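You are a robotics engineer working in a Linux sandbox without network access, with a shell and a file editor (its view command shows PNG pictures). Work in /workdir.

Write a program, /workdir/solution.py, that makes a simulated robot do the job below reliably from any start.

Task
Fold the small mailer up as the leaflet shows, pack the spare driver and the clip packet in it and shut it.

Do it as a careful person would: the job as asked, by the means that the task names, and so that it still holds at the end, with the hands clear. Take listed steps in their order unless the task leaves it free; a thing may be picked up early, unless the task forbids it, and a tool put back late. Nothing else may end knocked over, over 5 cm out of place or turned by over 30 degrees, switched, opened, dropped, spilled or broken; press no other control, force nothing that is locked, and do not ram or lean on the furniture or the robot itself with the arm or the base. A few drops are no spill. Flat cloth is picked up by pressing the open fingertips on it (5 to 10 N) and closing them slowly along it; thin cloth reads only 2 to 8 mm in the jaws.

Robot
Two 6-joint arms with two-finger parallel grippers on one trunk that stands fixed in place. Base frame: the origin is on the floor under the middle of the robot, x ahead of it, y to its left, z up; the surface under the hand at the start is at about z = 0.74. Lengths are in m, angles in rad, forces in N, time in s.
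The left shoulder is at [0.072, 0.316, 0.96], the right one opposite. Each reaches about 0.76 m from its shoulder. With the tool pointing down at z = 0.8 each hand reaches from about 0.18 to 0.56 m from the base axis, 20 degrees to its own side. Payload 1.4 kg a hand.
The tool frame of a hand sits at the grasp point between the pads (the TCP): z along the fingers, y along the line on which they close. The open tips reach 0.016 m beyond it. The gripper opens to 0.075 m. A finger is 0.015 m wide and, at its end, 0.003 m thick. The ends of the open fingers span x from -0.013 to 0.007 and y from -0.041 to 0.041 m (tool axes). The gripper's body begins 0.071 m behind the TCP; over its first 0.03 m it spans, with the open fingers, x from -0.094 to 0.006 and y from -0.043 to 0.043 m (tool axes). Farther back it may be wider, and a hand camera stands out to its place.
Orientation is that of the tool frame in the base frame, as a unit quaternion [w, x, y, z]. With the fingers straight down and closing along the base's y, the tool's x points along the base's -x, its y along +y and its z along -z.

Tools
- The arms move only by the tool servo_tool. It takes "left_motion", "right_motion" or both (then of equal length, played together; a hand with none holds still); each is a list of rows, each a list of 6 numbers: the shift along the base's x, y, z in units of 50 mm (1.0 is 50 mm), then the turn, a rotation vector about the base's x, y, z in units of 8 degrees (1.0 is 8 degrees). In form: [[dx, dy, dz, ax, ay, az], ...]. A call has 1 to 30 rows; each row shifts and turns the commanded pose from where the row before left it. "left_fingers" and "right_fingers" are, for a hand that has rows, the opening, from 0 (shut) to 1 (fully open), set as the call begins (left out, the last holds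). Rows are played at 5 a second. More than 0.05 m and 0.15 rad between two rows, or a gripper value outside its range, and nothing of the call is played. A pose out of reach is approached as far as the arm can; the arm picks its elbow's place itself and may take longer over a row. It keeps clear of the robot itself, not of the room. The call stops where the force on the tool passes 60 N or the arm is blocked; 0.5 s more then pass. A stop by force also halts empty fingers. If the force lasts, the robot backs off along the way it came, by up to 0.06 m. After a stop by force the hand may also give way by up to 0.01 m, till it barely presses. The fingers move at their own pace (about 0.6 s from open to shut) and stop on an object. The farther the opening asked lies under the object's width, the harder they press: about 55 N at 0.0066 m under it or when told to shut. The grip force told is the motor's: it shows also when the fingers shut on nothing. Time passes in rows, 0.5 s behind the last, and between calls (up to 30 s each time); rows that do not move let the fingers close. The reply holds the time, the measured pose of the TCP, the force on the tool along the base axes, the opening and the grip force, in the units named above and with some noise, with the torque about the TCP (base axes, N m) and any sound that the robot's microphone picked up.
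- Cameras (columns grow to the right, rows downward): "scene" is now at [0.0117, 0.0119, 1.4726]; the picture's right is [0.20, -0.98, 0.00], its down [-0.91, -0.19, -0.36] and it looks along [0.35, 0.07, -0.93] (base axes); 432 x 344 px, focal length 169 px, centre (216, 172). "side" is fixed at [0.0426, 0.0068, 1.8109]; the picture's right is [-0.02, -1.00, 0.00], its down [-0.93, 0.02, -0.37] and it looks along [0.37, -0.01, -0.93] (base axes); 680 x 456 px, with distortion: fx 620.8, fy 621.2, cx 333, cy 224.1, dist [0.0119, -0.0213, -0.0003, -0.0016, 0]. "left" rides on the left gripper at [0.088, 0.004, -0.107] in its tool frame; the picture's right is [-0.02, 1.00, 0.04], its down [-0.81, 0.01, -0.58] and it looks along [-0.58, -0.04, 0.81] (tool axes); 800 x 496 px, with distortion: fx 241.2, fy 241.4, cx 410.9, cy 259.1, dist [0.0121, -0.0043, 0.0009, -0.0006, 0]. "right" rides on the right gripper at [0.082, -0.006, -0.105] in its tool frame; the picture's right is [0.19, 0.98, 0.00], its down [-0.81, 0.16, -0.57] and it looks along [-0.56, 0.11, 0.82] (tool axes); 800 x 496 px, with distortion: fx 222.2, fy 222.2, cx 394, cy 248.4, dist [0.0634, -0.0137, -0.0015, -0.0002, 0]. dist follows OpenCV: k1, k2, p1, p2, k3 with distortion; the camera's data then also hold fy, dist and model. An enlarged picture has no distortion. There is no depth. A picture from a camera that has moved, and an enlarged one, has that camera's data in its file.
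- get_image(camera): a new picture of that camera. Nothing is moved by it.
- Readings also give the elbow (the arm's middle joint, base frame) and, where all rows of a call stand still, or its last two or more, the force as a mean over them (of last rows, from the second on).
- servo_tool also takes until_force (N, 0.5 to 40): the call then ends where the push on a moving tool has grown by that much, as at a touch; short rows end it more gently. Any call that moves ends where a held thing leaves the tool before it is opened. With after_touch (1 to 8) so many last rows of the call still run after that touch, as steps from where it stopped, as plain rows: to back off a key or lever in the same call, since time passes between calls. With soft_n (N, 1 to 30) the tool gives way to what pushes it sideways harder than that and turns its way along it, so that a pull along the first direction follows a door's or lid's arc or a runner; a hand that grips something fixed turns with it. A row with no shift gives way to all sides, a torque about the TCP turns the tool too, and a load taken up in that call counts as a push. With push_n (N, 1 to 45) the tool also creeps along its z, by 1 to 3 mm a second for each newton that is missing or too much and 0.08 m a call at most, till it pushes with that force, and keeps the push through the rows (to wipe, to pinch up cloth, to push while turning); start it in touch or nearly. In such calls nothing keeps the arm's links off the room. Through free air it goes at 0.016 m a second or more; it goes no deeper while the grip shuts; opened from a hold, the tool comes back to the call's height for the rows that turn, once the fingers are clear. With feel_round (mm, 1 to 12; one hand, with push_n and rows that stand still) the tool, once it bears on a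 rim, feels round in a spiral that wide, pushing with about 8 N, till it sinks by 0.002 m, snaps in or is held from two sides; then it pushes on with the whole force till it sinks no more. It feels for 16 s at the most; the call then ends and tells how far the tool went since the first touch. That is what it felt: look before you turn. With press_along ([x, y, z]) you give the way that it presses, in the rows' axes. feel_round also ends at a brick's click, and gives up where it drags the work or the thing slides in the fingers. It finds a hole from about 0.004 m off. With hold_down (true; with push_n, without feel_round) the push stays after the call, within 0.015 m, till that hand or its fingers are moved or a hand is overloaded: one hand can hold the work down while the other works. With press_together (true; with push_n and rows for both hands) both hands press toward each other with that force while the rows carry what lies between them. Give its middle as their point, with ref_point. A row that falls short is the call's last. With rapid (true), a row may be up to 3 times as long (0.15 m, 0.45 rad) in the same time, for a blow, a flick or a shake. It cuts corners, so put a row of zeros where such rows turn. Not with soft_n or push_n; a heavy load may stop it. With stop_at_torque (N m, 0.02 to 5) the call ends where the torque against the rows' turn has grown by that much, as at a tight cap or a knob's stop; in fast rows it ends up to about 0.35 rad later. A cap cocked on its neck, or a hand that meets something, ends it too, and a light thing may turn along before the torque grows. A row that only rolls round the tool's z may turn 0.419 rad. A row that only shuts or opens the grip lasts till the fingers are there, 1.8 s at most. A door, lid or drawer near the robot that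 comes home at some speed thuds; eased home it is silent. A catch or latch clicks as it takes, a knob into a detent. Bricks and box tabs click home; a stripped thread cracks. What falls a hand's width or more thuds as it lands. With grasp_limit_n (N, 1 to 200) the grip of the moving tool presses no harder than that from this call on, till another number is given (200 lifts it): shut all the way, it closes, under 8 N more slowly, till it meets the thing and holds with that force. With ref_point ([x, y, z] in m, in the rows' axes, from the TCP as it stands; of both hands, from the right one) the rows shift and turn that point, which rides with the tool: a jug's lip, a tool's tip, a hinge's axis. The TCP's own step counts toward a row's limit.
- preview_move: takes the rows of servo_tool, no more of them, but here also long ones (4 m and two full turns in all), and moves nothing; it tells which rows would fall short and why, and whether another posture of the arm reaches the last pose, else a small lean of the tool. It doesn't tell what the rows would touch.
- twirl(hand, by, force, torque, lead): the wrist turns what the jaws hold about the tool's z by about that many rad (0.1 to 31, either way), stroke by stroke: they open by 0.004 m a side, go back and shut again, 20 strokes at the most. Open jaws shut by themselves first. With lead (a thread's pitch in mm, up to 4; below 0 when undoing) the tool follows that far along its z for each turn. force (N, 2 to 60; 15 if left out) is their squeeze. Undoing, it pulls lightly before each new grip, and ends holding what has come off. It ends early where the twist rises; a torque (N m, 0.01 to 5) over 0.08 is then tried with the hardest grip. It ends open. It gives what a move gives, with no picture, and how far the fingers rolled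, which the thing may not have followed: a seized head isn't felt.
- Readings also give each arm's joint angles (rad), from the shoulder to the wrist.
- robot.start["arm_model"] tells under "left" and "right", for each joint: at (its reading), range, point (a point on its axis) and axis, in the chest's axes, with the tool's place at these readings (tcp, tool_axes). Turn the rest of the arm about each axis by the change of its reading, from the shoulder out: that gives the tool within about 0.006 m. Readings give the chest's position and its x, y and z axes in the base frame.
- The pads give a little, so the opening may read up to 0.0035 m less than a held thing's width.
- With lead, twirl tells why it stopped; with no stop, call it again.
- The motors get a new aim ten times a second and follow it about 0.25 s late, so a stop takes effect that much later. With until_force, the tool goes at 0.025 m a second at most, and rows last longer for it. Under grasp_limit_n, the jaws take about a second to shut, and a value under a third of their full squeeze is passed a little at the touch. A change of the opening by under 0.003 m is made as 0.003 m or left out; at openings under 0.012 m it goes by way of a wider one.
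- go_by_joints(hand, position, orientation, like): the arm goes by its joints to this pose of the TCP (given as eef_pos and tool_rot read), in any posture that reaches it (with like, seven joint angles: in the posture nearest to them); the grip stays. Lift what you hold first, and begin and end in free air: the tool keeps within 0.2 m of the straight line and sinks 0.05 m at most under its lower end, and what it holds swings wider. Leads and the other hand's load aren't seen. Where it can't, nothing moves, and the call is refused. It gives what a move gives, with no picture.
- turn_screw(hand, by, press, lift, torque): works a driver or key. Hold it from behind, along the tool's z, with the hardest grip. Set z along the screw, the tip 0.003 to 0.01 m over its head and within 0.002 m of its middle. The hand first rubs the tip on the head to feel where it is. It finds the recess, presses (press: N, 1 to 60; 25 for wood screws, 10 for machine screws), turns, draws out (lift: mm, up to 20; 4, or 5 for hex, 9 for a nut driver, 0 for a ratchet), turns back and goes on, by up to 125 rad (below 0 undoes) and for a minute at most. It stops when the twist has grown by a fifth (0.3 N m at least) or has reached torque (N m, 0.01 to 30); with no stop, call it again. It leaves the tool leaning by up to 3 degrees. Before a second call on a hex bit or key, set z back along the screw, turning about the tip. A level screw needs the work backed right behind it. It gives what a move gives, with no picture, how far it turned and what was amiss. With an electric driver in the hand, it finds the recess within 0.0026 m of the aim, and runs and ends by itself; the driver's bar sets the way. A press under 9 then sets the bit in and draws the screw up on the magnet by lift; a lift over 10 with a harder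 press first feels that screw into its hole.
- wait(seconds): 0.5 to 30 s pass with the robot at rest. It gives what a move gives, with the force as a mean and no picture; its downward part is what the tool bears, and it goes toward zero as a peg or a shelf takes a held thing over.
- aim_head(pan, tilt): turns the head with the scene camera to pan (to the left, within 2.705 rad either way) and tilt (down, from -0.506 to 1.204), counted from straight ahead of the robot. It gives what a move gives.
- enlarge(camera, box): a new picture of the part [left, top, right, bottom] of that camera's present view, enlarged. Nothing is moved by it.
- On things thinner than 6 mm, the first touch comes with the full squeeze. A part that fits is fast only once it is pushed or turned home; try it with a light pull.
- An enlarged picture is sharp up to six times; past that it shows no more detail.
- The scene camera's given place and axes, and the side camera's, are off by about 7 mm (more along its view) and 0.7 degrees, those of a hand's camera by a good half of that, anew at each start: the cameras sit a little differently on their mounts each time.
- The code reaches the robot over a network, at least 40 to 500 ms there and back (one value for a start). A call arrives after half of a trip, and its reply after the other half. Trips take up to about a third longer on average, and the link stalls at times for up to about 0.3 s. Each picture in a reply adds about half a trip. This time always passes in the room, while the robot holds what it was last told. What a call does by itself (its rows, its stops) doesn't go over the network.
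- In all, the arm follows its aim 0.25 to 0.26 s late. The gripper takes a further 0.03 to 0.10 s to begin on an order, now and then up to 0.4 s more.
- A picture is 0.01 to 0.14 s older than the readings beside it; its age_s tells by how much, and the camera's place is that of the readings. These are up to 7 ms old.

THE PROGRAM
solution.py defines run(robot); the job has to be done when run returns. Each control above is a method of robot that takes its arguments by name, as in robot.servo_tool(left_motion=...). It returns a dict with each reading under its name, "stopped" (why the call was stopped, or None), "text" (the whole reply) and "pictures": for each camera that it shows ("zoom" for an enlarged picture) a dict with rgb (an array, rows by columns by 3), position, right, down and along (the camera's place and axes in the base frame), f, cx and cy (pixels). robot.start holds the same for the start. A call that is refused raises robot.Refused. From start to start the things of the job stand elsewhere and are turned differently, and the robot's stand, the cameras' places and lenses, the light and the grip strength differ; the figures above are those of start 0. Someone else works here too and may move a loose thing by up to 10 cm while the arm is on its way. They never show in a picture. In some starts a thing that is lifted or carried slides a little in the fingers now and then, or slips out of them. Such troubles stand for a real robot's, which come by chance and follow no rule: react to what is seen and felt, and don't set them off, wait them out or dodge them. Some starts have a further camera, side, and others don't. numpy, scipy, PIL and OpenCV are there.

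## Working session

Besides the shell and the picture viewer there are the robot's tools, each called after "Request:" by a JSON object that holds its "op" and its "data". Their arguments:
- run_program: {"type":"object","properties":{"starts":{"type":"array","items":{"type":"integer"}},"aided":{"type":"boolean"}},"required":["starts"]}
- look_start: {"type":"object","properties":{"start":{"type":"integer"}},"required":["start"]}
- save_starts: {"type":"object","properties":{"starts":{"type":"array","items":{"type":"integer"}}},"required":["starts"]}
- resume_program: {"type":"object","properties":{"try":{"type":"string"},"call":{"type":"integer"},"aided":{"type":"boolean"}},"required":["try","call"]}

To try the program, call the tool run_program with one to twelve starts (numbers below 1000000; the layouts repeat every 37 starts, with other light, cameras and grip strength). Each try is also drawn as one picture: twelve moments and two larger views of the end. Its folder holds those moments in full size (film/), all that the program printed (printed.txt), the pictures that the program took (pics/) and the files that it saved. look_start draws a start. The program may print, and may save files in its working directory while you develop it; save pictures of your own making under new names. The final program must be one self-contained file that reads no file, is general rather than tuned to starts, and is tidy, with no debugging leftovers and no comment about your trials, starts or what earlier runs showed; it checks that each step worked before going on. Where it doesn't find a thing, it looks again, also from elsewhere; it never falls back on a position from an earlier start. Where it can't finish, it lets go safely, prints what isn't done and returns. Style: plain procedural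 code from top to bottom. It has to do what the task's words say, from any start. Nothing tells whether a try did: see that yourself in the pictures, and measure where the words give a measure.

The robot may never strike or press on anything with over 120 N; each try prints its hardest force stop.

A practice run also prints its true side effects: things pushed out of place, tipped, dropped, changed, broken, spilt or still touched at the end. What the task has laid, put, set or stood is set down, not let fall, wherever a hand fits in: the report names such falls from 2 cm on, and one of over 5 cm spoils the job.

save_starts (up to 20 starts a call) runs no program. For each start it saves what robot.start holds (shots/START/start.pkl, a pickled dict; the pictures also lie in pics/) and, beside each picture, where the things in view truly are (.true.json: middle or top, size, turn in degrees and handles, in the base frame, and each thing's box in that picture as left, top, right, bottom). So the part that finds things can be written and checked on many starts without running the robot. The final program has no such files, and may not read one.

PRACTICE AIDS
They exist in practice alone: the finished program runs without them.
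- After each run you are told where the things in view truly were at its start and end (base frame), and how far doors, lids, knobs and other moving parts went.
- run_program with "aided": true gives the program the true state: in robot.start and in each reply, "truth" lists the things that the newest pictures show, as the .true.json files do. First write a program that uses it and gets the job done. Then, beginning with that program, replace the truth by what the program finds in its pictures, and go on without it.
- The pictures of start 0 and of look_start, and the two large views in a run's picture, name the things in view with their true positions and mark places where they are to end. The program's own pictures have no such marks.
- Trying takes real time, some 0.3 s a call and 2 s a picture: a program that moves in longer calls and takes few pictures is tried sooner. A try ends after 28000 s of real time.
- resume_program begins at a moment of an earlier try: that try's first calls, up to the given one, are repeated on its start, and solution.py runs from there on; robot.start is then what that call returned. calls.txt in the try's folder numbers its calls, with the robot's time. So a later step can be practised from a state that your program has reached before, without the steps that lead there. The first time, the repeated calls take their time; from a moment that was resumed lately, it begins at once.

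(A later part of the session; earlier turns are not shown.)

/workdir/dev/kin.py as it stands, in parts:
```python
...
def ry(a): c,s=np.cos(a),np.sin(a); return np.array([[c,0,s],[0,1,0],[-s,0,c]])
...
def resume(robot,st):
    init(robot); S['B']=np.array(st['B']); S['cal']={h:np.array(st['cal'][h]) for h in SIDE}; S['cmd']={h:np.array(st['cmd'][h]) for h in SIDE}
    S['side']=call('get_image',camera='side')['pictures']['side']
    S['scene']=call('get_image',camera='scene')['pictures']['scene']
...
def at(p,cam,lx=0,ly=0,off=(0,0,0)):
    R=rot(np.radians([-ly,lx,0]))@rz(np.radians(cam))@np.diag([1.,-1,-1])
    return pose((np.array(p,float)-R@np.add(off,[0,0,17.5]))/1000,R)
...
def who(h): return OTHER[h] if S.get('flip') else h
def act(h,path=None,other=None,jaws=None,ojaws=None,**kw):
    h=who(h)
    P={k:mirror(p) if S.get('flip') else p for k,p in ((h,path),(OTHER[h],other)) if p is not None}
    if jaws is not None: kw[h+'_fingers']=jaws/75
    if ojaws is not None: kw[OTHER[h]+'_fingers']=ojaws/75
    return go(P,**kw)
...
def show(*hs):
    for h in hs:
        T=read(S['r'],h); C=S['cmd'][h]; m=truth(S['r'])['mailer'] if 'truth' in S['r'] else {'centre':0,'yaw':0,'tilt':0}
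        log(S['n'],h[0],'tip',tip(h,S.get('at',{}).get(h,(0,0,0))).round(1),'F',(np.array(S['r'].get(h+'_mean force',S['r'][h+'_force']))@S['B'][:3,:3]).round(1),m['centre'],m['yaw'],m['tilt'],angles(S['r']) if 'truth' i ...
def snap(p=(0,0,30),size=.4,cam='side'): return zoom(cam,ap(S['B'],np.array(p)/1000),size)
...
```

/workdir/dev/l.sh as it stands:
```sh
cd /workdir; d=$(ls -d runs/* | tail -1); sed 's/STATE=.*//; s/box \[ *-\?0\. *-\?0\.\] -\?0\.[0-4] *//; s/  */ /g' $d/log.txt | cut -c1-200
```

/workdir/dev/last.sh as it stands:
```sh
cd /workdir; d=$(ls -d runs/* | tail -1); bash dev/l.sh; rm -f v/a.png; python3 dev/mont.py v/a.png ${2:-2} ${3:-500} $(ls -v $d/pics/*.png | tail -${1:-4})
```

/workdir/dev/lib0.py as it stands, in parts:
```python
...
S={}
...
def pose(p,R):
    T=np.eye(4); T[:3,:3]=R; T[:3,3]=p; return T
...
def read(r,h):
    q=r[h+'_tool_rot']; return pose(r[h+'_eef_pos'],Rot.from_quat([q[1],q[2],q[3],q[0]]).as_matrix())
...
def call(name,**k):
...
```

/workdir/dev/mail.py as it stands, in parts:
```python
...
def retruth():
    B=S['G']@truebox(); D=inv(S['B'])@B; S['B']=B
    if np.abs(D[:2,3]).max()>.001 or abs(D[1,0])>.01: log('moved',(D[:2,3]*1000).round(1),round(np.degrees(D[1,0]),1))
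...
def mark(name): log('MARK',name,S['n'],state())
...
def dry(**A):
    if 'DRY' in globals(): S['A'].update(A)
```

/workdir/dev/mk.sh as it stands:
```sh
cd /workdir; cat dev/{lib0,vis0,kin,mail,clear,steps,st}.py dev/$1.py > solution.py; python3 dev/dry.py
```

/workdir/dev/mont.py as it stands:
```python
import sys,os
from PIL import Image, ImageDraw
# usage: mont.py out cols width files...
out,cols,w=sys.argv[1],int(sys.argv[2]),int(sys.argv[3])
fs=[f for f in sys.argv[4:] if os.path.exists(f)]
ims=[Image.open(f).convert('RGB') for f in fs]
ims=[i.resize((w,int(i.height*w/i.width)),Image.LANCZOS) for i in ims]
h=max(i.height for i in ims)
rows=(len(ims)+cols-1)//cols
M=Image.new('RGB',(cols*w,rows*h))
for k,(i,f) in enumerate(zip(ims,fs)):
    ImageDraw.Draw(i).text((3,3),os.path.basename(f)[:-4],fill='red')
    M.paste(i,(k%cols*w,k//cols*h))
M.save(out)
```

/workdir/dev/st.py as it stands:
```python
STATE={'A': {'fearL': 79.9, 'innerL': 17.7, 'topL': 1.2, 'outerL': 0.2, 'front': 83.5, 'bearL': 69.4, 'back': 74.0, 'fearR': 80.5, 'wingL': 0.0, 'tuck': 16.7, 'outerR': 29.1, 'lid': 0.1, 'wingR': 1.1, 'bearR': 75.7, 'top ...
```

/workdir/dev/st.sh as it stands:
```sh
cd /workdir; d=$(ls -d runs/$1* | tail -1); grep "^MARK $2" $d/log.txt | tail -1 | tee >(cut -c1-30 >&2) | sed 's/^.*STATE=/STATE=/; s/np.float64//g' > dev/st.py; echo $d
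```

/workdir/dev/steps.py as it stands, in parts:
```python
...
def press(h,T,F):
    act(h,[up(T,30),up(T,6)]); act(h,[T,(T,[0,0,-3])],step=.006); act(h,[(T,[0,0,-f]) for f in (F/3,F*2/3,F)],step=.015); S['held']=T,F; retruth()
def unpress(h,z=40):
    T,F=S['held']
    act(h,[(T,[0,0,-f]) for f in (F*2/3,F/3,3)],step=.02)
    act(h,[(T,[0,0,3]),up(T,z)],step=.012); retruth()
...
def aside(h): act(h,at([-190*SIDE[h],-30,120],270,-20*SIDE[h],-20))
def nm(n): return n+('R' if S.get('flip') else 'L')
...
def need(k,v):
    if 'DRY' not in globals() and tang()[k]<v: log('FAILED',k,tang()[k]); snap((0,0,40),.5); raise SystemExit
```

View /workdir/v/a.png

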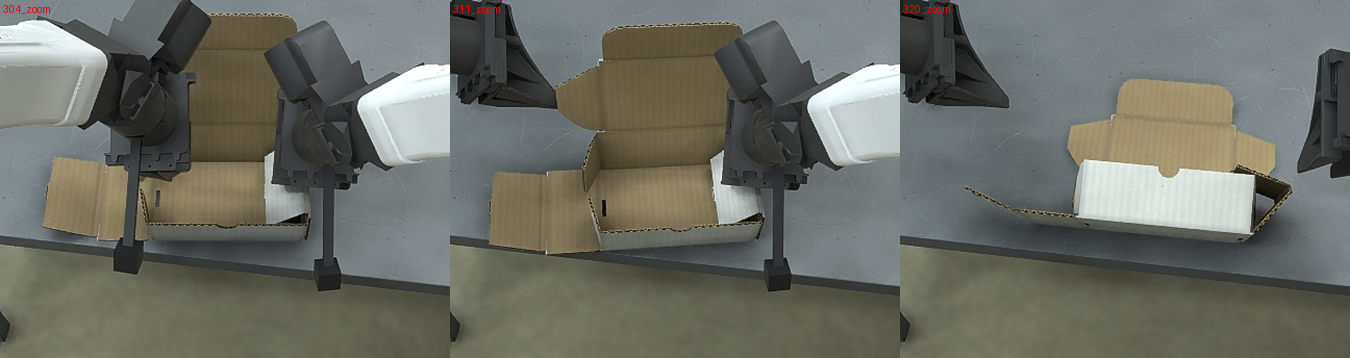

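```bash
cd /workdir
cat > dev/f14.py <<'E'
def rollpose(x,z,l,g=44,F=(0,0,0)):
    T=at([0,0,0],270,0,-28,(0,g/2,0)); return pose([x/1000,-.004,z/1000],ry(-np.radians(l)))@T,np.array(F),(0,-g/2,0)
def raise_():
    f=rollpose
    act(R,at([55,-15,90],270,8,-25),jaws=0); press(R,at([55,-3,2],270,8,-25),18)
    sg=-1 if S.get('flip') else 1; S['at']={who(L):(0,22*sg,0)}
    act(L,[f(-190,110,30),f(-170,35,68),f(-135,30,68),f(-112,42,60,F=(1,0,0))],jaws=44,step=.012); show(L); dry(**{nm('outer'):90}); need(nm('outer'),45)
    act(L,[f(-89,42,50,F=(2,0,0)),f(-78,42,50,F=(3,0,0))],step=.008); show(L)
    call('wait',seconds=5)
    act(L,[f(-100,42,55),f(-150,42,60)],step=.012); show(L); S['at']={}; dry(**{nm('outer'):58})
    unpress(R,80)
def clamp():
    f=lambda x,y,z,l:at([x,y,z],270,0,l)
    act(R,[f(94,-5,90,-33),f(94,30,22,-36)],jaws=40)
    act(R,f(90,30,22,-36),jaws=13,rest=1); show(R)
    act(R,f(87,30,22,-36),jaws=0,grasp_limit_n=8,rest=4); show(R); dry(back=90)
    T=f(85,21,2,-40)
    act(R,[(f(85,23,12,-40),[0,-1,-2]),(T,[0,0,-8])],step=.006); show(R)
    act(R,(T,[0,0,-20]),step=.01); show(R); S['held']=T,20
def nudge():
    act(L,[at([x,y,z],270,-45,-15) for x,y,z in ((-170,-60,50),(-150,-95,45),(-75,-95,45),(-75,-75,45))],jaws=0); act(L,at([-75,-56,45],270,-45,-15),step=.008); show(L)
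    act(L,[at([x,y,45],270,-45,-15) for x,y in ((-75,-95),(-150,-95),(-170,-60))]); show(L)
def roll():
    f=rollpose; sg=-1 if S.get('flip') else 1; S['at']={who(L):(0,22*sg,0)}
    act(L,[f(-160,42,60),f(-115,42,60,F=(1,0,0))],jaws=44,step=.012); show(L); dry(**{nm('outer'):90,nm('inner'):90,nm('top'):90})
    for w in (f(-89,44,50,F=(2,0,0)),f(-89,44,30,F=(2,0,0)),f(-89,40,22,F=(1.5,0,-2)),f(-89,30,16,F=(1.5,0,-2)),f(-89,24,12,F=(1.5,0,-4))):
        act(L,w,step=.008); show(L)
    for g,l in ((32,9),(20,5),(14,2)):
        S['at']={who(L):(0,sg*g/2,0)}; act(L,f(-89.5,22,l,g,F=(1,0,-2)),jaws=g,rest=1); show(L)
    act(L,f(-90,22,0,10),jaws=0,grasp_limit_n=25,rest=4); show(L); S['at']={}
    act(L,f(-90,22,0,10,(0,0,-8)),rest=2); show(L); mark('shut')
    act(L,f(-90,25,0,10),jaws=70,grasp_limit_n=200,rest=2); show(L)
    act(L,f(-90,90,0,10)); show(L)
def run(robot):
    resume(robot,STATE); S['flip']=True
    raise_(); mark('raise'); clamp(); nudge(); snap((0,0,40),.5); mark('straight')
    roll(); aside(L); snap((0,0,40),.5); mark('roll')
E
bash dev/mk.sh f14
```

```text
HIT 241 right {'f:innerR': (-1, 3)}
HIT 242 right {'f:fearR': (0, 1), 'f:outerR': (-1, 1)}
HIT 244 right {'f:outerR': (-1, 0)}
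HIT 248 left {'f:bearL': (-1, 0)}
HIT 249 left {'f:bearL': (-1, 0)}
HIT 250 left {'f:bearL': (-1, 1), 'b:wingL': (1, 0)}
HIT 251 left {'f:bearL': (-1, 0)}
HIT 252 right {'f:innerR': (-1, 3)}
HIT 253 right {'f:front': (-1, 0), 'f:innerR': (-1, 0), 'f:fearR': (-1, 0)}
HIT 254 right {'f:innerR': (-1, 0)}
HIT 256 right {'f:innerR': (-1, 1)}
HIT 259 right {'f:fearR': (-1, 0)}
HIT 260 right {'f:fearR': (-1, 0)}
HIT 261 right {'f:fearR': (-1, 0)}
HIT 262 right {'f:fearR': (-1, 0), 'f:outerR': (-1, 0)}
HIT 263 right {'f:outerR': (-1, 0), 'f:fearR': (-1, 0)}
HIT 264 right {'f:outerR': (-1, 0), 'f:fearR': (-1, 0), 'b:tuck': (8, 0)}
HIT 265 right {'f:outerR': (-1, 0), 'b:tuck': (7, 0), 'f:fearR': (-1, 0)}
HIT 266 right {'f:fearR': (-1, 0), 'b:tuck': (7, 0)}
HIT 267 right {'b:tuck': (7, 0)}
HIT 268 right {'b:tuck': (0, 0)}
calls 270
```

```bash
cd /workdir && python3 - <<'E'
s=open('dev/f14.py').read()
a=s.index('def nudge'); b=s.index('def roll()')
s=s[:a]+'''def nudge():
    f=lambda x,y,z=45:at([x,y,z],250,-40,-25)
    act(L,[f(-180,-60,50),f(-150,-95),f(-72,-95),f(-72,-75)],jaws=0); act(L,f(-72,-55),step=.008); show(L)
    act(L,[f(-72,-95),f(-150,-95),f(-180,-60)]); show(L)
'''+s[b:]
open('dev/f14.py','w').write(s)
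E
bash dev/mk.sh f14 | grep " 25[2-5]"; sed -i 's/250,-40,-25)/285,-40,-25)/' dev/f14.py; echo;  bash dev/mk.sh f14 | grep " 25[2-5]"
```

```text
HIT 253 right {'f:innerR': (-1, 0)}
HIT 254 right {'f:innerR': (-1, 0)}

HIT 253 right {'f:front': (0, 0), 'f:innerR': (-1, 0), 'f:fearR': (-1, 0)}
HIT 254 right {'f:innerR': (-1, 0)}
```

```bash
cd /workdir && sed -i 's/285,-40,-25)/270,-20,-32)/; s/f(-72,/f(-55,/g' dev/f14.py; bash dev/mk.sh f14 | grep " 25[2-5]"
```

```text
BODY 252 right 2 22
HIT 253 right {'f:innerR': (-1, 0)}
BODY 254 right 0 22
HIT 254 right {'f:innerR': (0, 0)}
```

```bash
cd /workdir && sed -i 's/270,-20,-32)/270,-3,-20)/; s/f(-55,/f(-45,/g; s/f(-180,-60,50),f(-150,-95)/f(-190,-70,70),f(-170,-110)/; s/f(-150,-95),f(-180,-60)/f(-170,-110),f(-190,-70,70)/' dev/f14.py; bash dev/mk.sh f14 | grep " 25[2-5]"
```

```text
ARMS 252 3 4 cmd 3 4
ARMS 253 0 -2 cmd 0 -2
HIT 253 right {'f:front': (0, 0)}
```

Request:
{"op": "resume_program", "data": {"try": "049_start14", "call": 235, "aided": true}}

```text
start 14: the program ran to its end; ended at 510 s after 35 calls; force stops 0; side effects: spares left back ear is still touched; spares left front ear is still touched; picture: runs/053_start14/film.png
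truly, at the start (base frame, m): small mailer middle [0.47, -0.174, 0.742], turned 15.0 degrees; spare driver middle [0.607, 0.267, 0.75], turned -141.0 degrees; small mailer inside top [0.469, -0.17, 0.743], turned 15.0 degrees; clip packet middle [0.373, -0.358, 0.748], turned -50.0 degrees; small mailer left outer wall middle [0.357, -0.204, 0.742], turned to -0.0 degrees (shut 90.0, open 0.0); small mailer left wall top middle [0.325, -0.212, 0.742], turned to -0.0 degrees (shut 90.0, open 0.0); small mailer left front ear middle [0.387, -0.278, 0.742], turned to -0.0 degrees (shut 90.0, open 0.0); small mailer left inner wall middle [0.295, -0.22, 0.742], turned to -0.0 degrees (shut 90.0, open 0.0); small mailer left back ear middle [0.346, -0.125, 0.742], turned to 0.0 degrees (shut 90.0, open 0.0); small mailer front wall middle [0.491, -0.252, 0.742], turned to 0.0 degrees (shut 90.0, open 0.0); small mailer back wall middle [0.45, -0.096, 0.742], turned to -0.0 degrees (shut 90.0, open 0.0); small mailer left lid wing middle [0.335, -0.044, 0.742], turned to 0.0 degrees (shut 90.0, open 0.0); small mailer lid middle [0.43, -0.02, 0.742], turned to -0.0 degrees (shut 90.0, open 0.0); small mailer right front ear middle [0.594, -0.223, 0.742], turned to -0.0 degrees (shut 90.0, open 0.0); small mailer right outer wall middle [0.584, -0.144, 0.742], turned to -0.0 degrees (shut 90.0, open 0.0); small mailer right back ear middle [0.554, -0.07, 0.742], turned to 0.0 degrees (shut 90.0, open 0.0)
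truly, at the end (base frame, m): small mailer middle [0.433, 0.007, 0.742], turned -89.0 degrees; spare driver middle [0.607, 0.267, 0.75], turned -141.0 degrees; small mailer inside top [0.437, 0.007, 0.743], turned -89.0 degrees; clip packet middle [0.373, -0.358, 0.748], turned -50.0 degrees; small mailer left back ear middle [0.467, 0.093, 0.774], turned to 88.5 degrees (shut 90.0, open 0.0); small mailer left front ear middle [0.395, 0.097, 0.773], turned to 74.9 degrees (shut 90.0, open 0.0); small mailer left outer wall middle [0.431, 0.124, 0.742], turned to 0.2 degrees (shut 90.0, open 0.0); small mailer left wall top middle [0.431, 0.157, 0.742], turned to 1.1 degrees (shut 90.0, open 0.0); small mailer left inner wall middle [0.431, 0.187, 0.751], turned to 17.7 degrees (shut 90.0, open 0.0); small mailer back wall middle [0.491, 0.008, 0.77], turned to 77.3 degrees (shut 90.0, open 0.0); small mailer left lid wing middle [0.507, 0.106, 0.847], turned to 0.0 degrees (shut 90.0, open 0.0); small mailer front wall middle [0.375, 0.006, 0.77], turned to 77.7 degrees (shut 90.0, open 0.0); small mailer right inner wall middle [0.434, -0.096, 0.817], turned to 24.4 degrees (shut 90.0, open 0.0); small mailer right wall top middle [0.434, -0.115, 0.792], turned to 52.5 degrees (shut 90.0, open 0.0); small mailer lid middle [0.508, 0.008, 0.847], turned to -0.1 degrees (shut 90.0, open 0.0); small mailer right front ear middle [0.398, -0.082, 0.774], turned to 80.5 degrees (shut 90.0, open 0.0)
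truly, parts that move: small mailer left outer wall turns from 90 (shut) to 0 (open) degrees: -0 at the start, -0 to 0.2 on the way, 0.2 at the end; small mailer left wall top turns from 90 (shut) to 0 (open) degrees: -0 at the start, -0 to 1.2 on the way, 1.1 at the end; small mailer left front ear turns from 90 (shut) to 0 (open) degrees: -0 at the start, -0 to 79.9 on the way, 74.9 at the end; small mailer left inner wall turns from 90 (shut) to 0 (open) degrees: -0 at the start, -0 to 17.7 on the way, 17.7 at the end; small mailer left back ear turns from 90 (shut) to 0 (open) degrees: 0 at the start, 0 to 90.9 on the way, 88.5 at the end; small mailer front wall turns from 90 (shut) to 0 (open) degrees: 0 at the start, 0 to 83.5 on the way, 77.7 at the end; small mailer back wall turns from 90 (shut) to 0 (open) degrees: -0 at the start, -0 to 77.3 on the way, 77.3 at the end; small mailer left lid wing turns from 90 (shut) to 0 (open) degrees: 0 at the start, 0 to 0 on the way, 0 at the end
```

```bash
cd /workdir && bash dev/last.sh 2 2 450
```

```text
241 r [113. 0.7 46.7] F[ 2.1 -0.3 -1.3] g44.3 fearL=77.9 innerL=17.7 topL=1.2 front=81.9 bearL=69.3 back=72.4 fearR=83.2 tuck=16.7 outerR=62.5 wingR=1.1 bearR=78.5 topR=52.6 innerR=20.8
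242 r [84.8 0.2 49.5] F[ 9.3 -3.9 4.2] g44.5 front=80.4 back=71.3 fearR=133.5 outerR=95.1 bearR=107.0 topR=46.3
244 r [146.5 -0. 47.8] F[-0.2 1.2 -1.5] g44.3 front=77.0 back=69.9 fearR=80.5 outerR=53.9 bearR=75.8 topR=47.3
MARK raise 246 
248 l [-93.8 25.5 23.9] F[ 0. -0.6 0.5] g13.0 box [0. 2.] -0.8 bearL=71.8
249 l [-90. 26.8 24.9] F[-0.9 0.1 0.5] g2.7 box [-5. 8.] 0.8 bearL=89.7 outerR=52.7
250 l [-87.3 26.7 23.1] F[-1.9 -3.8 18.3] g2.7 box [-5. 7.] 0.8 bearL=90.9 back=76.5 outerR=50.4
251 l [-91. 24.5 18.9] F[-3.4 -4.1 28.8] g2.9 box [-5. 7.] 0.8 fearL=76.8 bearL=90.1
ARMS 252 3 2 cmd 3 2
ARMS 253 0 -4 cmd 0 -4
253 r [ 45.4 -61.5 49.9] F[ 1.2 -2.7 1. ] g0.0 box [-5. 8.] 0.8 
ARMS 254 0 14 cmd 0 14
254 r [189. -65.6 75.8] F[ 0.3 -2.1 -0.4] g0.0 box [-5. 8.] 0.8 
MARK straight 255 
256 r [112.4 -0.5 52.6] F[3.2 0.5 0.7] g44.1 box [-5. 8.] 0.8 outerR=60.2 bearR=79.8 topR=50.1
257 r [81.3 -0.7 60.1] F[ 3.6 -3.2 3.8] g43.9 box [-5. 8.] 0.8 fearR=101.9 outerR=92.7 bearR=101.5 topR=48.0
258 r [80.4 -0.7 59.5] F[ 6.1 -5. 6. ] g44.1 box [-5. 8.] 0.8 fearR=106.4 outerR=93.6 bearR=105.4
259 r [80. -0.1 60.7] F[ 3.3 -4.2 9.3] g44.1 box [-5. 8.] 0.8 fearR=105.8
260 r [79.5 0.1 60.7] F[ 5.4 -7.1 16. ] g44.1 box [-5. 8.] 0.8 fearR=106.9 bearR=105.7 topR=53.1
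261 r [78.4 0.6 61.4] F[ 7.1 -9.4 21.4] g44.1 box [-5. 8.] 0.8 fearR=108.1 bearR=107.0 topR=57.5
262 r [79.8 0.9 61. ] F[ 4. -8.7 20.6] g31.9 box [-5. 8.] 0.8 fearR=109.3 bearR=108.6 topR=60.8 innerR=22.3
263 r [80.1 1.8 61.1] F[ 2.2 -7.7 19.8] g20.4 box [-5. 8.] 0.8 fearR=111.0 bearR=109.9 topR=67.6 innerR=24.8
264 r [79.6 1.9 61.2] F[ 5.1 -8.4 19. ] g15.3 box [-5. 8.] 0.8 fearR=111.9 topR=70.6 innerR=29.8
265 r [80.2 2.1 61.2] F[ 3.1 -8.7 17.5] g13.2 box [-5. 8.] 0.8 fearR=110.6 topR=68.3 innerR=38.9
266 r [72.1 2.8 62.9] F[ 1.3 -6. 23.9] g13.0 box [-5. 8.] 0.8 fearR=109.8 bearR=109.1 innerR=39.5
MARK shut 266 
267 r [68.7 4.2 49.2] F[-0.8 -2.6 4.7] g70.6 box [-5. 8.] 1.0 fearR=86.7 outerR=80.5 bearR=88.5 topR=61.2 innerR=51.1
268 r [81.8 -2.3 93.9] F[-0.4 -0.1 -0.8] g70.3 box [-5. 8.] 1.0 fearR=80.5 outerR=53.8 bearR=77.5 topR=52.5 innerR=24.4
MARK roll 270 
```

View /workdir/v/a.png

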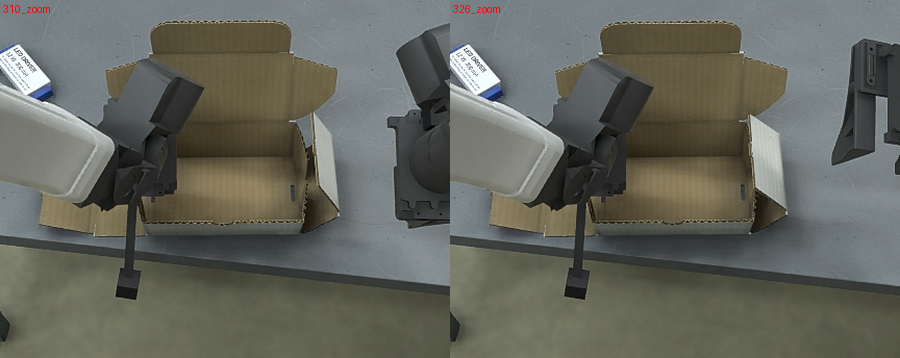

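```bash
cd /workdir
bash dev/st.sh 053 raise; python3 - <<'E'
s=open('dev/f14.py').read()
a=s.index('def clamp'); b=s.index('def nudge()')
s=s[:a]+'''def clamp():
    f=lambda x,y,z,l:at([x,y,z],270,0,l)
    act(R,[f(92,-5,90,-30),f(92,9,13,-33)],jaws=50); show(R)
    act(R,f(90,9,13,-33),jaws=0,grasp_limit_n=10,rest=5); show(R); dry(back=90); retruth()
    T=f(85,9,2,-36)
    act(R,[(T,[0,0,-8])],step=.006); show(R)
    act(R,(T,[0,0,-20]),step=.01); show(R); S['held']=T,20; retruth()
'''+s[b:]
s=s.replace("raise_(); mark('raise'); clamp(); nudge();","clamp(); need('front',80); need('back',80);")
open('dev/f14.py','w').write(s)
E
bash dev/mk.sh f14 | grep -v "f:"
```

```text
runs/053_start14
HIT 264 right {'b:tuck': (7, 0)}
HIT 265 right {'b:tuck': (0, 0)}
calls 267MARK raise 246 STATE={'A': {'f
```

Request:
{"op": "resume_program", "data": {"try": "053_start14", "call": 246, "aided": true}}

```text
start 14: the program ran to its end; ended at 479 s after 6 calls; force stops 0; side effects: spares is still touched; spares left front ear is still touched; spares left side is still touched; picture: runs/054_start14/film.png
truly, at the start (base frame, m): small mailer middle [0.47, -0.174, 0.742], turned 15.0 degrees; spare driver middle [0.607, 0.267, 0.75], turned -141.0 degrees; small mailer inside top [0.469, -0.17, 0.743], turned 15.0 degrees; clip packet middle [0.373, -0.358, 0.748], turned -50.0 degrees; small mailer left outer wall middle [0.357, -0.204, 0.742], turned to -0.0 degrees (shut 90.0, open 0.0); small mailer left wall top middle [0.325, -0.212, 0.742], turned to -0.0 degrees (shut 90.0, open 0.0); small mailer left front ear middle [0.387, -0.278, 0.742], turned to -0.0 degrees (shut 90.0, open 0.0); small mailer left inner wall middle [0.295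, -0.22, 0.742], turned to -0.0 degrees (shut 90.0, open 0.0); small mailer left back ear middle [0.346, -0.125, 0.742], turned to 0.0 degrees (shut 90.0, open 0.0); small mailer front wall middle [0.491, -0.252, 0.742], turned to 0.0 degrees (shut 90.0, open 0.0); small mailer back wall middle [0.45, -0.096, 0.742], turned to -0.0 degrees (shut 90.0, open 0.0); small mailer left lid wing middle [0.335, -0.044, 0.742], turned to 0.0 degrees (shut 90.0, open 0.0); small mailer lid middle [0.43, -0.02, 0.742], turned to -0.0 degrees (shut 90.0, open 0.0); small mailer right front ear middle [0.594, -0.223, 0.742], turned to -0.0 degrees (shut 90.0, open 0.0); small mailer right outer wall middle [0.584, -0.144, 0.742], turned to -0.0 degrees (shut 90.0, open 0.0); small mailer right back ear middle [0.554, -0.07, 0.742], turned to 0.0 degrees (shut 90.0, open 0.0)
truly, at the end (base frame, m): small mailer middle [0.42, 0.008, 0.742], turned -93.0 degrees; spare driver middle [0.607, 0.267, 0.75], turned -141.0 degrees; small mailer inside top [0.424, 0.008, 0.743], turned -93.0 degrees; clip packet middle [0.373, -0.358, 0.748], turned -50.0 degrees; small mailer left front ear middle [0.389, 0.095, 0.773], turned to 88.9 degrees (shut 90.0, open 0.0); small mailer left outer wall middle [0.426, 0.125, 0.742], turned to 0.0 degrees (shut 90.0, open 0.0); small mailer right wall top middle [0.414, -0.115, 0.792], turned to 47.3 degrees (shut 90.0, open 0.0); small mailer right inner wall middle [0.415, -0.099, 0.819], turned to 20.6 degrees (shut 90.0, open 0.0); small mailer left back ear middle [0.466, 0.099, 0.775], turned to 69.2 degrees (shut 90.0, open 0.0); small mailer left wall top middle [0.427, 0.157, 0.742], turned to 1.1 degrees (shut 90.0, open 0.0); small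 mailer right outer wall middle [0.415, -0.098, 0.765], turned to 53.1 degrees (shut 90.0, open 0.0); small mailer right back ear middle [0.456, -0.085, 0.775], turned to 75.6 degrees (shut 90.0, open 0.0); small mailer right front ear middle [0.38, -0.079, 0.773], turned to 80.4 degrees (shut 90.0, open 0.0); small mailer left inner wall middle [0.429, 0.187, 0.751], turned to 17.7 degrees (shut 90.0, open 0.0); small mailer front wall middle [0.363, 0.011, 0.77], turned to 78.4 degrees (shut 90.0, open 0.0); small mailer right lid wing middle [0.504, -0.095, 0.843], turned to 1.1 degrees (shut 90.0, open 0.0)
truly, parts that move: small mailer left outer wall turns from 90 (shut) to 0 (open) degrees: -0 at the start, -0 to 0.2 on the way, 0 at the end; small mailer left wall top turns from 90 (shut) to 0 (open) degrees: -0 at the start, -0 to 1.2 on the way, 1.1 at the end; small mailer left front ear turns from 90 (shut) to 0 (open) degrees: -0 at the start, -0 to 88.9 on the way, 88.9 at the end; small mailer left inner wall turns from 90 (shut) to 0 (open) degrees: -0 at the start, -0 to 17.7 on the way, 17.7 at the end; small mailer left back ear turns from 90 (shut) to 0 (open) degrees: 0 at the start, 0 to 69.3 on the way, 69.2 at the end; small mailer front wall turns from 90 (shut) to 0 (open) degrees: 0 at the start, 0 to 83.5 on the way, 78.4 at the end; small mailer back wall turns from 90 (shut) to 0 (open) degrees: -0 at the start, -0 to 73.9 on the way, 69.9 at the end; small mailer left lid wing turns from 90 (shut) to 0 (open) degrees: 0 at the start, 0 to 0 on the way, 0 at the end
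```

```bash
cd /workdir && bash dev/last.sh 2 2 450
```

```text
248 l [-92.4 5.1 16.2] F[-1. -1.2 0.6] g49.8 fearL=77.9 innerL=17.7 topL=1.2 front=77.0 bearL=69.3 back=69.9 fearR=80.5 tuck=16.7 outerR=53.8 wingR=1.1 bearR=75.8 topR=47.3 innerR=20.7
249 l [-92.3 5.1 15.6] F[-0.2 -0.1 0.3] g24.8 
250 l [-90.2 -1.3 5.2] F[-0.7 -0.7 10.9] g2.5 box [-6. -5.] -2.4 fearL=88.9 front=78.0 outerR=53.1
251 l [-91.2 -1.4 5. ] F[-1.6 -2. 25.2] g2.5 box [-6. -5.] -2.4 
moved [-5.7 -5. ] -2.4
FAILED front 78.4
```

```bash
cd /workdir && cat dev/f7.py dev/f8.py dev/ecal.py; for r in 036 047; do sed 's/STATE=.*//; s/box \[ *-\?0\. *-\?0\.\] -\?0\.[0-4] *//; s/  */ /g' runs/$r*/log.txt | cut -c1-170; done
```

```text
def run(robot):
    resume(robot,STATE); h='left'; o='right'
    act(o,mirror(at([60,10,80],180,0,-40)),jaws=0)
    press(o,mirror(at([60,10,2],180,0,-40,(0,-2,0))),18)
    fork=lambda p,l:at(p,180,0,l,(0,37.5,0)); S['at']={h:(0,37.5,0)}
    act(h,[fork([20,290,50],60),fork([20,272,8],69)],jaws=75); show(h)
    act(h,[fork([20,235,3],69),(fork([20,200,4],69),[0,-1,0]),(fork([20,180,6],69),[0,-1.5,.5])],step=.012); show(h)
    def g(a,k=1): B={'back':a}; return fork(on('back',B,20,178,-1.5),np.interp(a,[15,75],[69,38])),normal('back',B)*k*1.5
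    for a in (15,30,45,60,75):
        act(h,[g(a-7.5),g(a)],step=.015); show(h)
    call('wait',seconds=2)
    act(h,[g(a,0) for a in (60,45,33)]+[fork(on('back',{'back':33},20,280,-1.5),60)],step=.025); show(h); mark('back1'); S['at']={}
    unpress(o,20)
    press(o,mirror(at([60,-98,2],170,0,-42,(0,-2,0))),22)
    def f(a,k=1):
        r=np.interp(a,[40,90],[105,60]); B={'back':a}; return at(on('back',B,40,51.5+r,-2.5),180,0,np.interp(a,[90,145],[62,45]),(0,-2,0)),normal('back',B)*k*200/r
    act(h,[at([40,260,60],180,0,62),f(25,0)],jaws=0); show(h)
    for a in (40,60,80,100,120,140):
        act(h,[f(a-10,a/120),f(a,a/120)],step=.015); show(h)
    call('wait',seconds=6); show(h); snap((0,0,60),.5)
    act(h,[f(a,0) for a in (130,110,90,70,55)],step=.02); show(h)
    unpress(o,60); snap((0,0,60),.5)
    mark('back')
def run(robot):
    resume(robot,STATE)
    act(R,at([48,-190,70],180,0,-50),jaws=0); act(L,[at([-190,160,140],180,-10,0),at([-170,0,100],180,-22,0),at([-15,12,50],180,-24,-5)])
    press(L,at([-15,12,2],180,-24,-5),32)
    def f(a,k=1):
        B={'front':a}; return at(on('front',B,48,-51.5-45,-2.5),180,np.interp(a,[60,120],[0,11]),np.interp(a,[15,45,120,160],[-54,-62,-58,-43]),(0,2,0)),normal('front',B)*k
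    act(R,[at([48,-130,3],180,0,-54),at([48,-105,1],180,0,-54)],step=.015); show(R)
    for a,F in ((25,3),(45,4.5),(65,4.7),(90,4.7),(110,4.7),(130,5),(140,5.5),(148,6),(156,7),(162,8)):
        dry(front=a); act(R,[f(a-6,F),f(a,F)],step=.012); show(R)
    call('wait',seconds=6); snap((0,0,60),.4); show(R)
    act(R,[f(a,0) for a in (150,130,110,90,70,55)]+[at([30,-150,80],180,0,-50)],step=.02); show(R); dry(front=78)
    unpress(L,60); snap((0,0,60),.4); show(R)
    mark('front')
def drag(goal):
    Z=pose([0,0,S['tz']],np.eye(3))
    for k in range(6):
        B=truebox(); D=inv(goal)@B; a=-np.arctan2(D[1,0],D[0,0]); c=ap(B,[0,.05,0]); d=ap(goal,[0,.05,0])-c
        log('drag',d,np.degrees(a))
        if np.linalg.norm(d)<.008 and abs(a)<.05: break
        a=np.clip(a,-1,1); S['B']=Z
        def spot(h,t,z): return hand(1000*np.r_[(c+t*d+rz(a*(t-.5))@[0,.085*SIDE[h],0])[:2],0]+[0,0,z],-40*SIDE[h],18,0)
        def way(h,t):
            v=spot(h,t+.01,0)[:3,3]-spot(h,t,0)[:3,3]; return v/np.linalg.norm(v)
        go({h:[spot(h,0,50),spot(h,0,10)] for h in SIDE},left_fingers=0,right_fingers=0)
        go({h:[spot(h,0,0),(spot(h,0,0),[0,0,-5])] for h in SIDE},step=.01); z={h:tip(h)[2] for h in SIDE}
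        e={h:where(h)[:3,3]-(Z@spot(h,0,z[h]))[:3,3] for h in SIDE}
        put=lambda h,t:pose(e[h],np.eye(3))@spot(h,t,z[h])
        go({h:[(put(h,t),way(h,t)*3+[0,0,-5]) for t in np.linspace(0,1,7)] for h in SIDE},step=.012,rest=1)
        log([(where(h)[:3,3]-(Z@put(h,1))[:3,3])*1000 for h in SIDE],S['r']['left_force'],S['r']['right_force'])
        go({h:[(inv(Z)@where(h),[0,0,-5]),inv(Z)@where(h),pose([0,0,.05],np.eye(3))@inv(Z)@where(h)] for h in SIDE},step=.015)
def run(robot):
    init(robot); S['cal']={h:CAL0.copy() for h in SIDE}
    home={h:pose([.32,.35*s,.95],tool(0,0)) for h,s in SIDE.items()}
    move(home)
    call('aim_head',pan=0,tilt=1.0); S['scene']=call('get_image',camera='scene')['pictures']['scene']
    k=np.sign(truebox()[0,0]); drag(pose([.42,-.07*k,S['tz']],rz(np.pi/2*(1-k))))
    move(home,left_fingers=1,right_fingers=1); S['gap']={h:.075 for h in SIDE}
    B=S['B']=truebox(); V=inv(B)@pose([.42,-.02*k,S['tz']],rz(-np.pi/2))
    obs=[]
    for h,s in SIDE.items():
        for p,az,lean,roll in [([-60,-30,90],60,10,0),([-70,-10,50],60,0,70),([-40,20,60],55,45,80),([-50,20,60],10,35,0),([-50,30,60],95,35,0),([-40,40,60],35,50,-80),([-70,-10,50],60,0,-70)]:
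            go({h:V@hand([s*p[0],p[1],p[2]],90+s*(az-90),lean,s*roll)},rest=1)
            if 'DRY' not in globals(): obs.append(observe_flat(h))
        move({h:home[h]})
    if 'DRY' in globals(): return
    calibrate(obs); S['G']=S['B']@inv(B)
    call('get_image',camera='scene')
    call('wait',seconds=.5)
    mark('cal')
    save()
72 r [63.3 9.6 15.2] F[-1. 0.1 0.3] g0.0 tuck=20.8
73 r [60.6 9.2 3.2] F[-0.2 0.1 3.7] g0.0 
74 r [61.9 9.4 4.9] F[ 0.7 -0.9 19.8] g0.0 
75 l [ 18.5 272.5 10.8] F[0.1 0.1 0.2] g74.5 
76 l [ 16.3 179.6 6.1] F[ 0.7 1.2 -2.2] g74.5 back=4.0 lid=2.8
77 l [ 16.6 175.1 32.5] F[ 2.4 0.6 -4.2] g74.5 back=10.9 lid=7.1
78 l [ 15.5 164.5 58.7] F[ 0.2 1.7 -1.7] g74.8 back=22.3 lid=9.4
79 l [ 14.4 146.9 84.3] F[-1.7 2.6 -1.5] g74.8 back=36.3
80 l [ 14.4 120.1 107. ] F[-2. 2.9 0.4] g74.8 back=52.2
81 l [ 14.2 87.6 122.4] F[-4.2 2.8 -2.3] g74.8 back=68.2
83 l [ 17.1 244.5 120.6] F[-0.1 -1.2 -1. ] g74.5 back=32.3 lid=0.9
MARK back1 83 
84 r [60.4 8.6 3.3] F[-4. -1.3 3.2] g0.0 
85 r [60.2 12.5 24.7] F[ 1.2 0.2 -0.7] g0.0 
86 r [ 61.9 -96.4 13.5] F[ 2.3 -0.4 -1.7] g0.0 
87 r [ 61.3 -97.6 4.2] F[-1.7 0.8 2.7] g0.0 
88 r [ 64.2 -97.7 5. ] F[ 1.5 0.1 22.9] g0.0 
89 l [ 37. 150.1 40.7] F[ 2.1 0.4 -1.1] g0.0 
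90 l [ 38.3 135.8 64.8] F[-1.5 -0. -0.3] g0.0 1 front=0.9 back=37.8
91 l [ 38.6 100. 75.2] F[-0.2 1.6 -0.1] g0.0 box [ 0. -1.] 0.2 4 front=3.4 back=50.7
92 l [40.4 69.2 71. ] F[ 1.6 2.6 -0.5] g0.0 box [ 0. -3.] 0.7 8 front=7.8 back=63.0
93 l [40.2 43.3 66.3] F[-3.5 3.4 2.6] g0.0 box [-0. -2.] 0.5 5 front=5.0 back=91.1 lid=0.9
94 l [40.1 25. 54.6] F[-4.4 4.2 3.4] g0.0 box [-0. -1.] 0.1 1 front=1.4 back=114.3
95 l [40.7 9. 41.5] F[-3.7 3.8 3. ] g0.0 front=-0.0 bearL=-0.9 back=135.3 bearR=-0.9
96 l [40.8 9. 41.9] F[-1.3 3. 2.6] g0.0 
98 l [ 39.9 107.1 69.8] F[ 3.3 -1.4 -2.3] g0.0 back=77.2
99 r [ 61.7 -96.7 4.8] F[ 2.7 -1.3 0.8] g0.0 
100 r [ 60.8 -96.2 62.7] F[-2.1 0.2 -0.2] g0.0 
MARK back 101 
119 l [-15.1 12.5 12.2] F[ 0.4 -0.7 1.1] g0.0 front=14.1 bearL=-1.2 back=76.5 tuck=20.8 lid=0.9 bearR=-1.3
120 l [-16.6 13.3 4. ] F[-1.9 3.5 2.2] g0.0 
121 l [-17.9 14.1 2.6] F[-0.3 1.5 31.9] g0.0 
122 r [ 49. -108.7 1.4] F[ 1. -2.3 1. ] g0.0 
123 r [ 47.3 -94.9 21.1] F[ 3.9 -4.1 -3.2] g0.0 front=28.6
124 r [ 46.7 -85.7 34.1] F[ 0.8 -4.4 -2.9] g0.0 front=44.6
125 r [ 46.8 -73. 43.2] F[-1.7 -4.2 -0.4] g0.0 front=62.7
126 r [ 46.3 -51.4 49.7] F[-7.2 -2.2 1.4] g0.0 front=88.7
127 r [ 49.1 -36.9 47.6] F[-3.2 -3.8 1.6] g0.0 front=106.6
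128 r [ 49.4 -20.2 38.4] F[ 4.8 -3.4 1. ] g0.0 front=130.4
129 r [ 49.6 -17.4 35.4] F[ 1.5 -2.6 3.4] g0.0 fearL=-1.7 front=135.4 fearR=-1.7
130 r [ 49.9 -15.9 34.2] F[-0.9 -3.9 5.6] g0.0 fearL=-5.1 front=137.6 fearR=-5.1
131 r [ 50.1 -14.4 32.1] F[ 0.6 -4.7 8.3] g0.0 fearL=-12.0 front=140.8 fearR=-12.0
132 r [ 49.9 -13. 30.6] F[-0.7 -4.6 10.6] g0.0 fearL=-18.1 front=143.2 fearR=-18.1
134 r [ 50. -12.5 29.7] F[ 0.5 -4.1 9.5] g0.0 fearL=-23.2 front=144.7 fearR=-23.2
135 r [ 29.9 -147.2 80.4] F[ 3.9 -1.3 -2. ] g0.0 fearL=-9.5 front=85.5 fearR=-9.5
136 l [-16.1 13.8 3.9] F[-3. 3. 3.8] g0.0 
137 l [-17.2 13.7 62.8] F[-3.1 6.1 -0.2] g0.0 
138 r [ 29.4 -147.8 80.2] F[ 0.5 -0.1 -0.9] g0.0 
MARK front 138 
```

```bash
cd /workdir && grep -c MARK runs/035*/log.txt; grep MARK runs/035*/log.txt | cut -c1-30; cat dev/f6.py dev/f12.py; grep -n "def run" -A8 runs/037*/solution.py | tail -9;  grep -n "def run" -A8 runs/048*/solution.py | tail -9
```

```text
3
MARK tuck 69 STATE={'A': {'fea
MARK back1 79 STATE={'A': {'fe
MARK back 92 STATE={'A': {'fea
def run(robot):
    resume(robot,STATE); h='left'
    for lx,ly,g,D in ((0,0,0,6),(12,0,0,6),(-12,0,0,6),(0,25,0,6),(0,0,30,6),(0,0,30,16),(-12,0,0,2.5)):
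        f=lambda y,z:at([-50,y,z],180,lx,ly)
        act(h,[f(180,30),f(180,8)],jaws=g)
        act(h,[f(180,1),(f(180,1),[0,0,-D])],step=.01); a=truebox(); t=tip(h)
        act(h,[(f(130,1),[0,-1-.4*D,-D])],step=.008); b=truebox(); u=tip(h); F=S['r'][h+'_force']
        act(h,[(f(180,1),[0,1+.4*D,-D])],step=.03); c=truebox(); v=tip(h); q=[-.05,.16,0]
        log(lx,ly,g,D,'tip',(u-t).round(),'card',((ap(b,q)-ap(a,q))*1000).round(),F,'back',(v-u).round()[1],((ap(c,q)-ap(b,q))*1000).round()[1])
        act(h,[f(v[1],1),f(v[1],30)],step=.02)
    mark('x')
def run(robot):
    resume(robot,STATE)
    def f(x,z,l,g=44,F=(0,0,0)):
        T=at([0,0,0],270,0,-20,(0,g/2,0)); return pose([x/1000,-.008,z/1000],ry(-np.radians(l)))@T,np.array(F),(0,-g/2,0)
    S['at']={L:(0,22,0)}
    act(L,[f(-190,110,30),f(-170,35,68),f(-135,30,68),f(-112,42,60,F=(1,0,0))],jaws=44,step=.012); show(L)
    for w in (f(-88,44,50,F=(2.5,0,0)),f(-88,44,30,F=(2.5,0,0)),f(-88,40,22,F=(2.5,0,-2)),f(-88,30,16,F=(2,0,-2)),f(-88,20,12,F=(2,0,-2))):
        act(L,w,step=.008); show(L)
    mark('over')
    for g,l in ((32,6),(20,0)):
        S['at']={L:(0,g/2,0)}; act(L,f(-89,16,l,g,F=(2,0,-1)),jaws=g,rest=1); show(L)
    act(L,f(-90,16,0,10),jaws=0,grasp_limit_n=25,rest=4); show(L); mark('shut')
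    act(L,f(-90,16,0,10),jaws=35,grasp_limit_n=200,rest=2); show(L)
    act(L,f(-90,90,0,10)); show(L)
    act(L,f(-160,100,20,10)); show(L)
    snap((-60,0,40),.35); mark('sideL')
392:def run(robot):
393-    resume(robot,STATE)
394-    act(L,[at([20,200,120],180,0,40),at([-100,200,200],180,0,10)])
395-    pry(R,(40,-47),(0,-1),180,62.4,34,side=10); mark('fpry'); dry(front=12)
396-    act(R,at([30,-190,70],180,0,-50),jaws=0); act(L,[at([-190,160,160],180,0,0),at([-190,0,120],180,0,-10),at([-70,18,60],180,-12,-11)])
397-    press(L,at([-70,18,2],180,-12,-11),20)
398-    def f(a,k=1):
399-        B={'front':a}; return at(on('front',B,30,-51.5-46,-2.5),180,np.interp(a,[60,120],[0,15]),np.interp(a,[15,45,120,145],[-54,-62,-62,-50]),(0,2,0)),normal('front',B)*k*4
400-    a0=tang()['front']
454:def run(robot):
455-    resume(robot,STATE)
456-    turn(S['G']@pose([.42,0,S['tz']],rz(-np.pi/2))); aside(L); aside(R)
457-    for S['flip'] in (False,True):
458-        pry(L,(-142,-22),(-1,0),270,66.7,38,side=15); aside(L); dry(**{nm('inner'):18})
459-    mark('spry')
460-    S['flip']=False; ears(); unpress(R,80); aside(R); aside(L)
461-    S['flip']=True; ears(); nudge(); snap((0,0,40),.5); mark('ears')
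462-    lift(); unpress(R,80); aside(R); crease(); aside(L); mark('crease')
```

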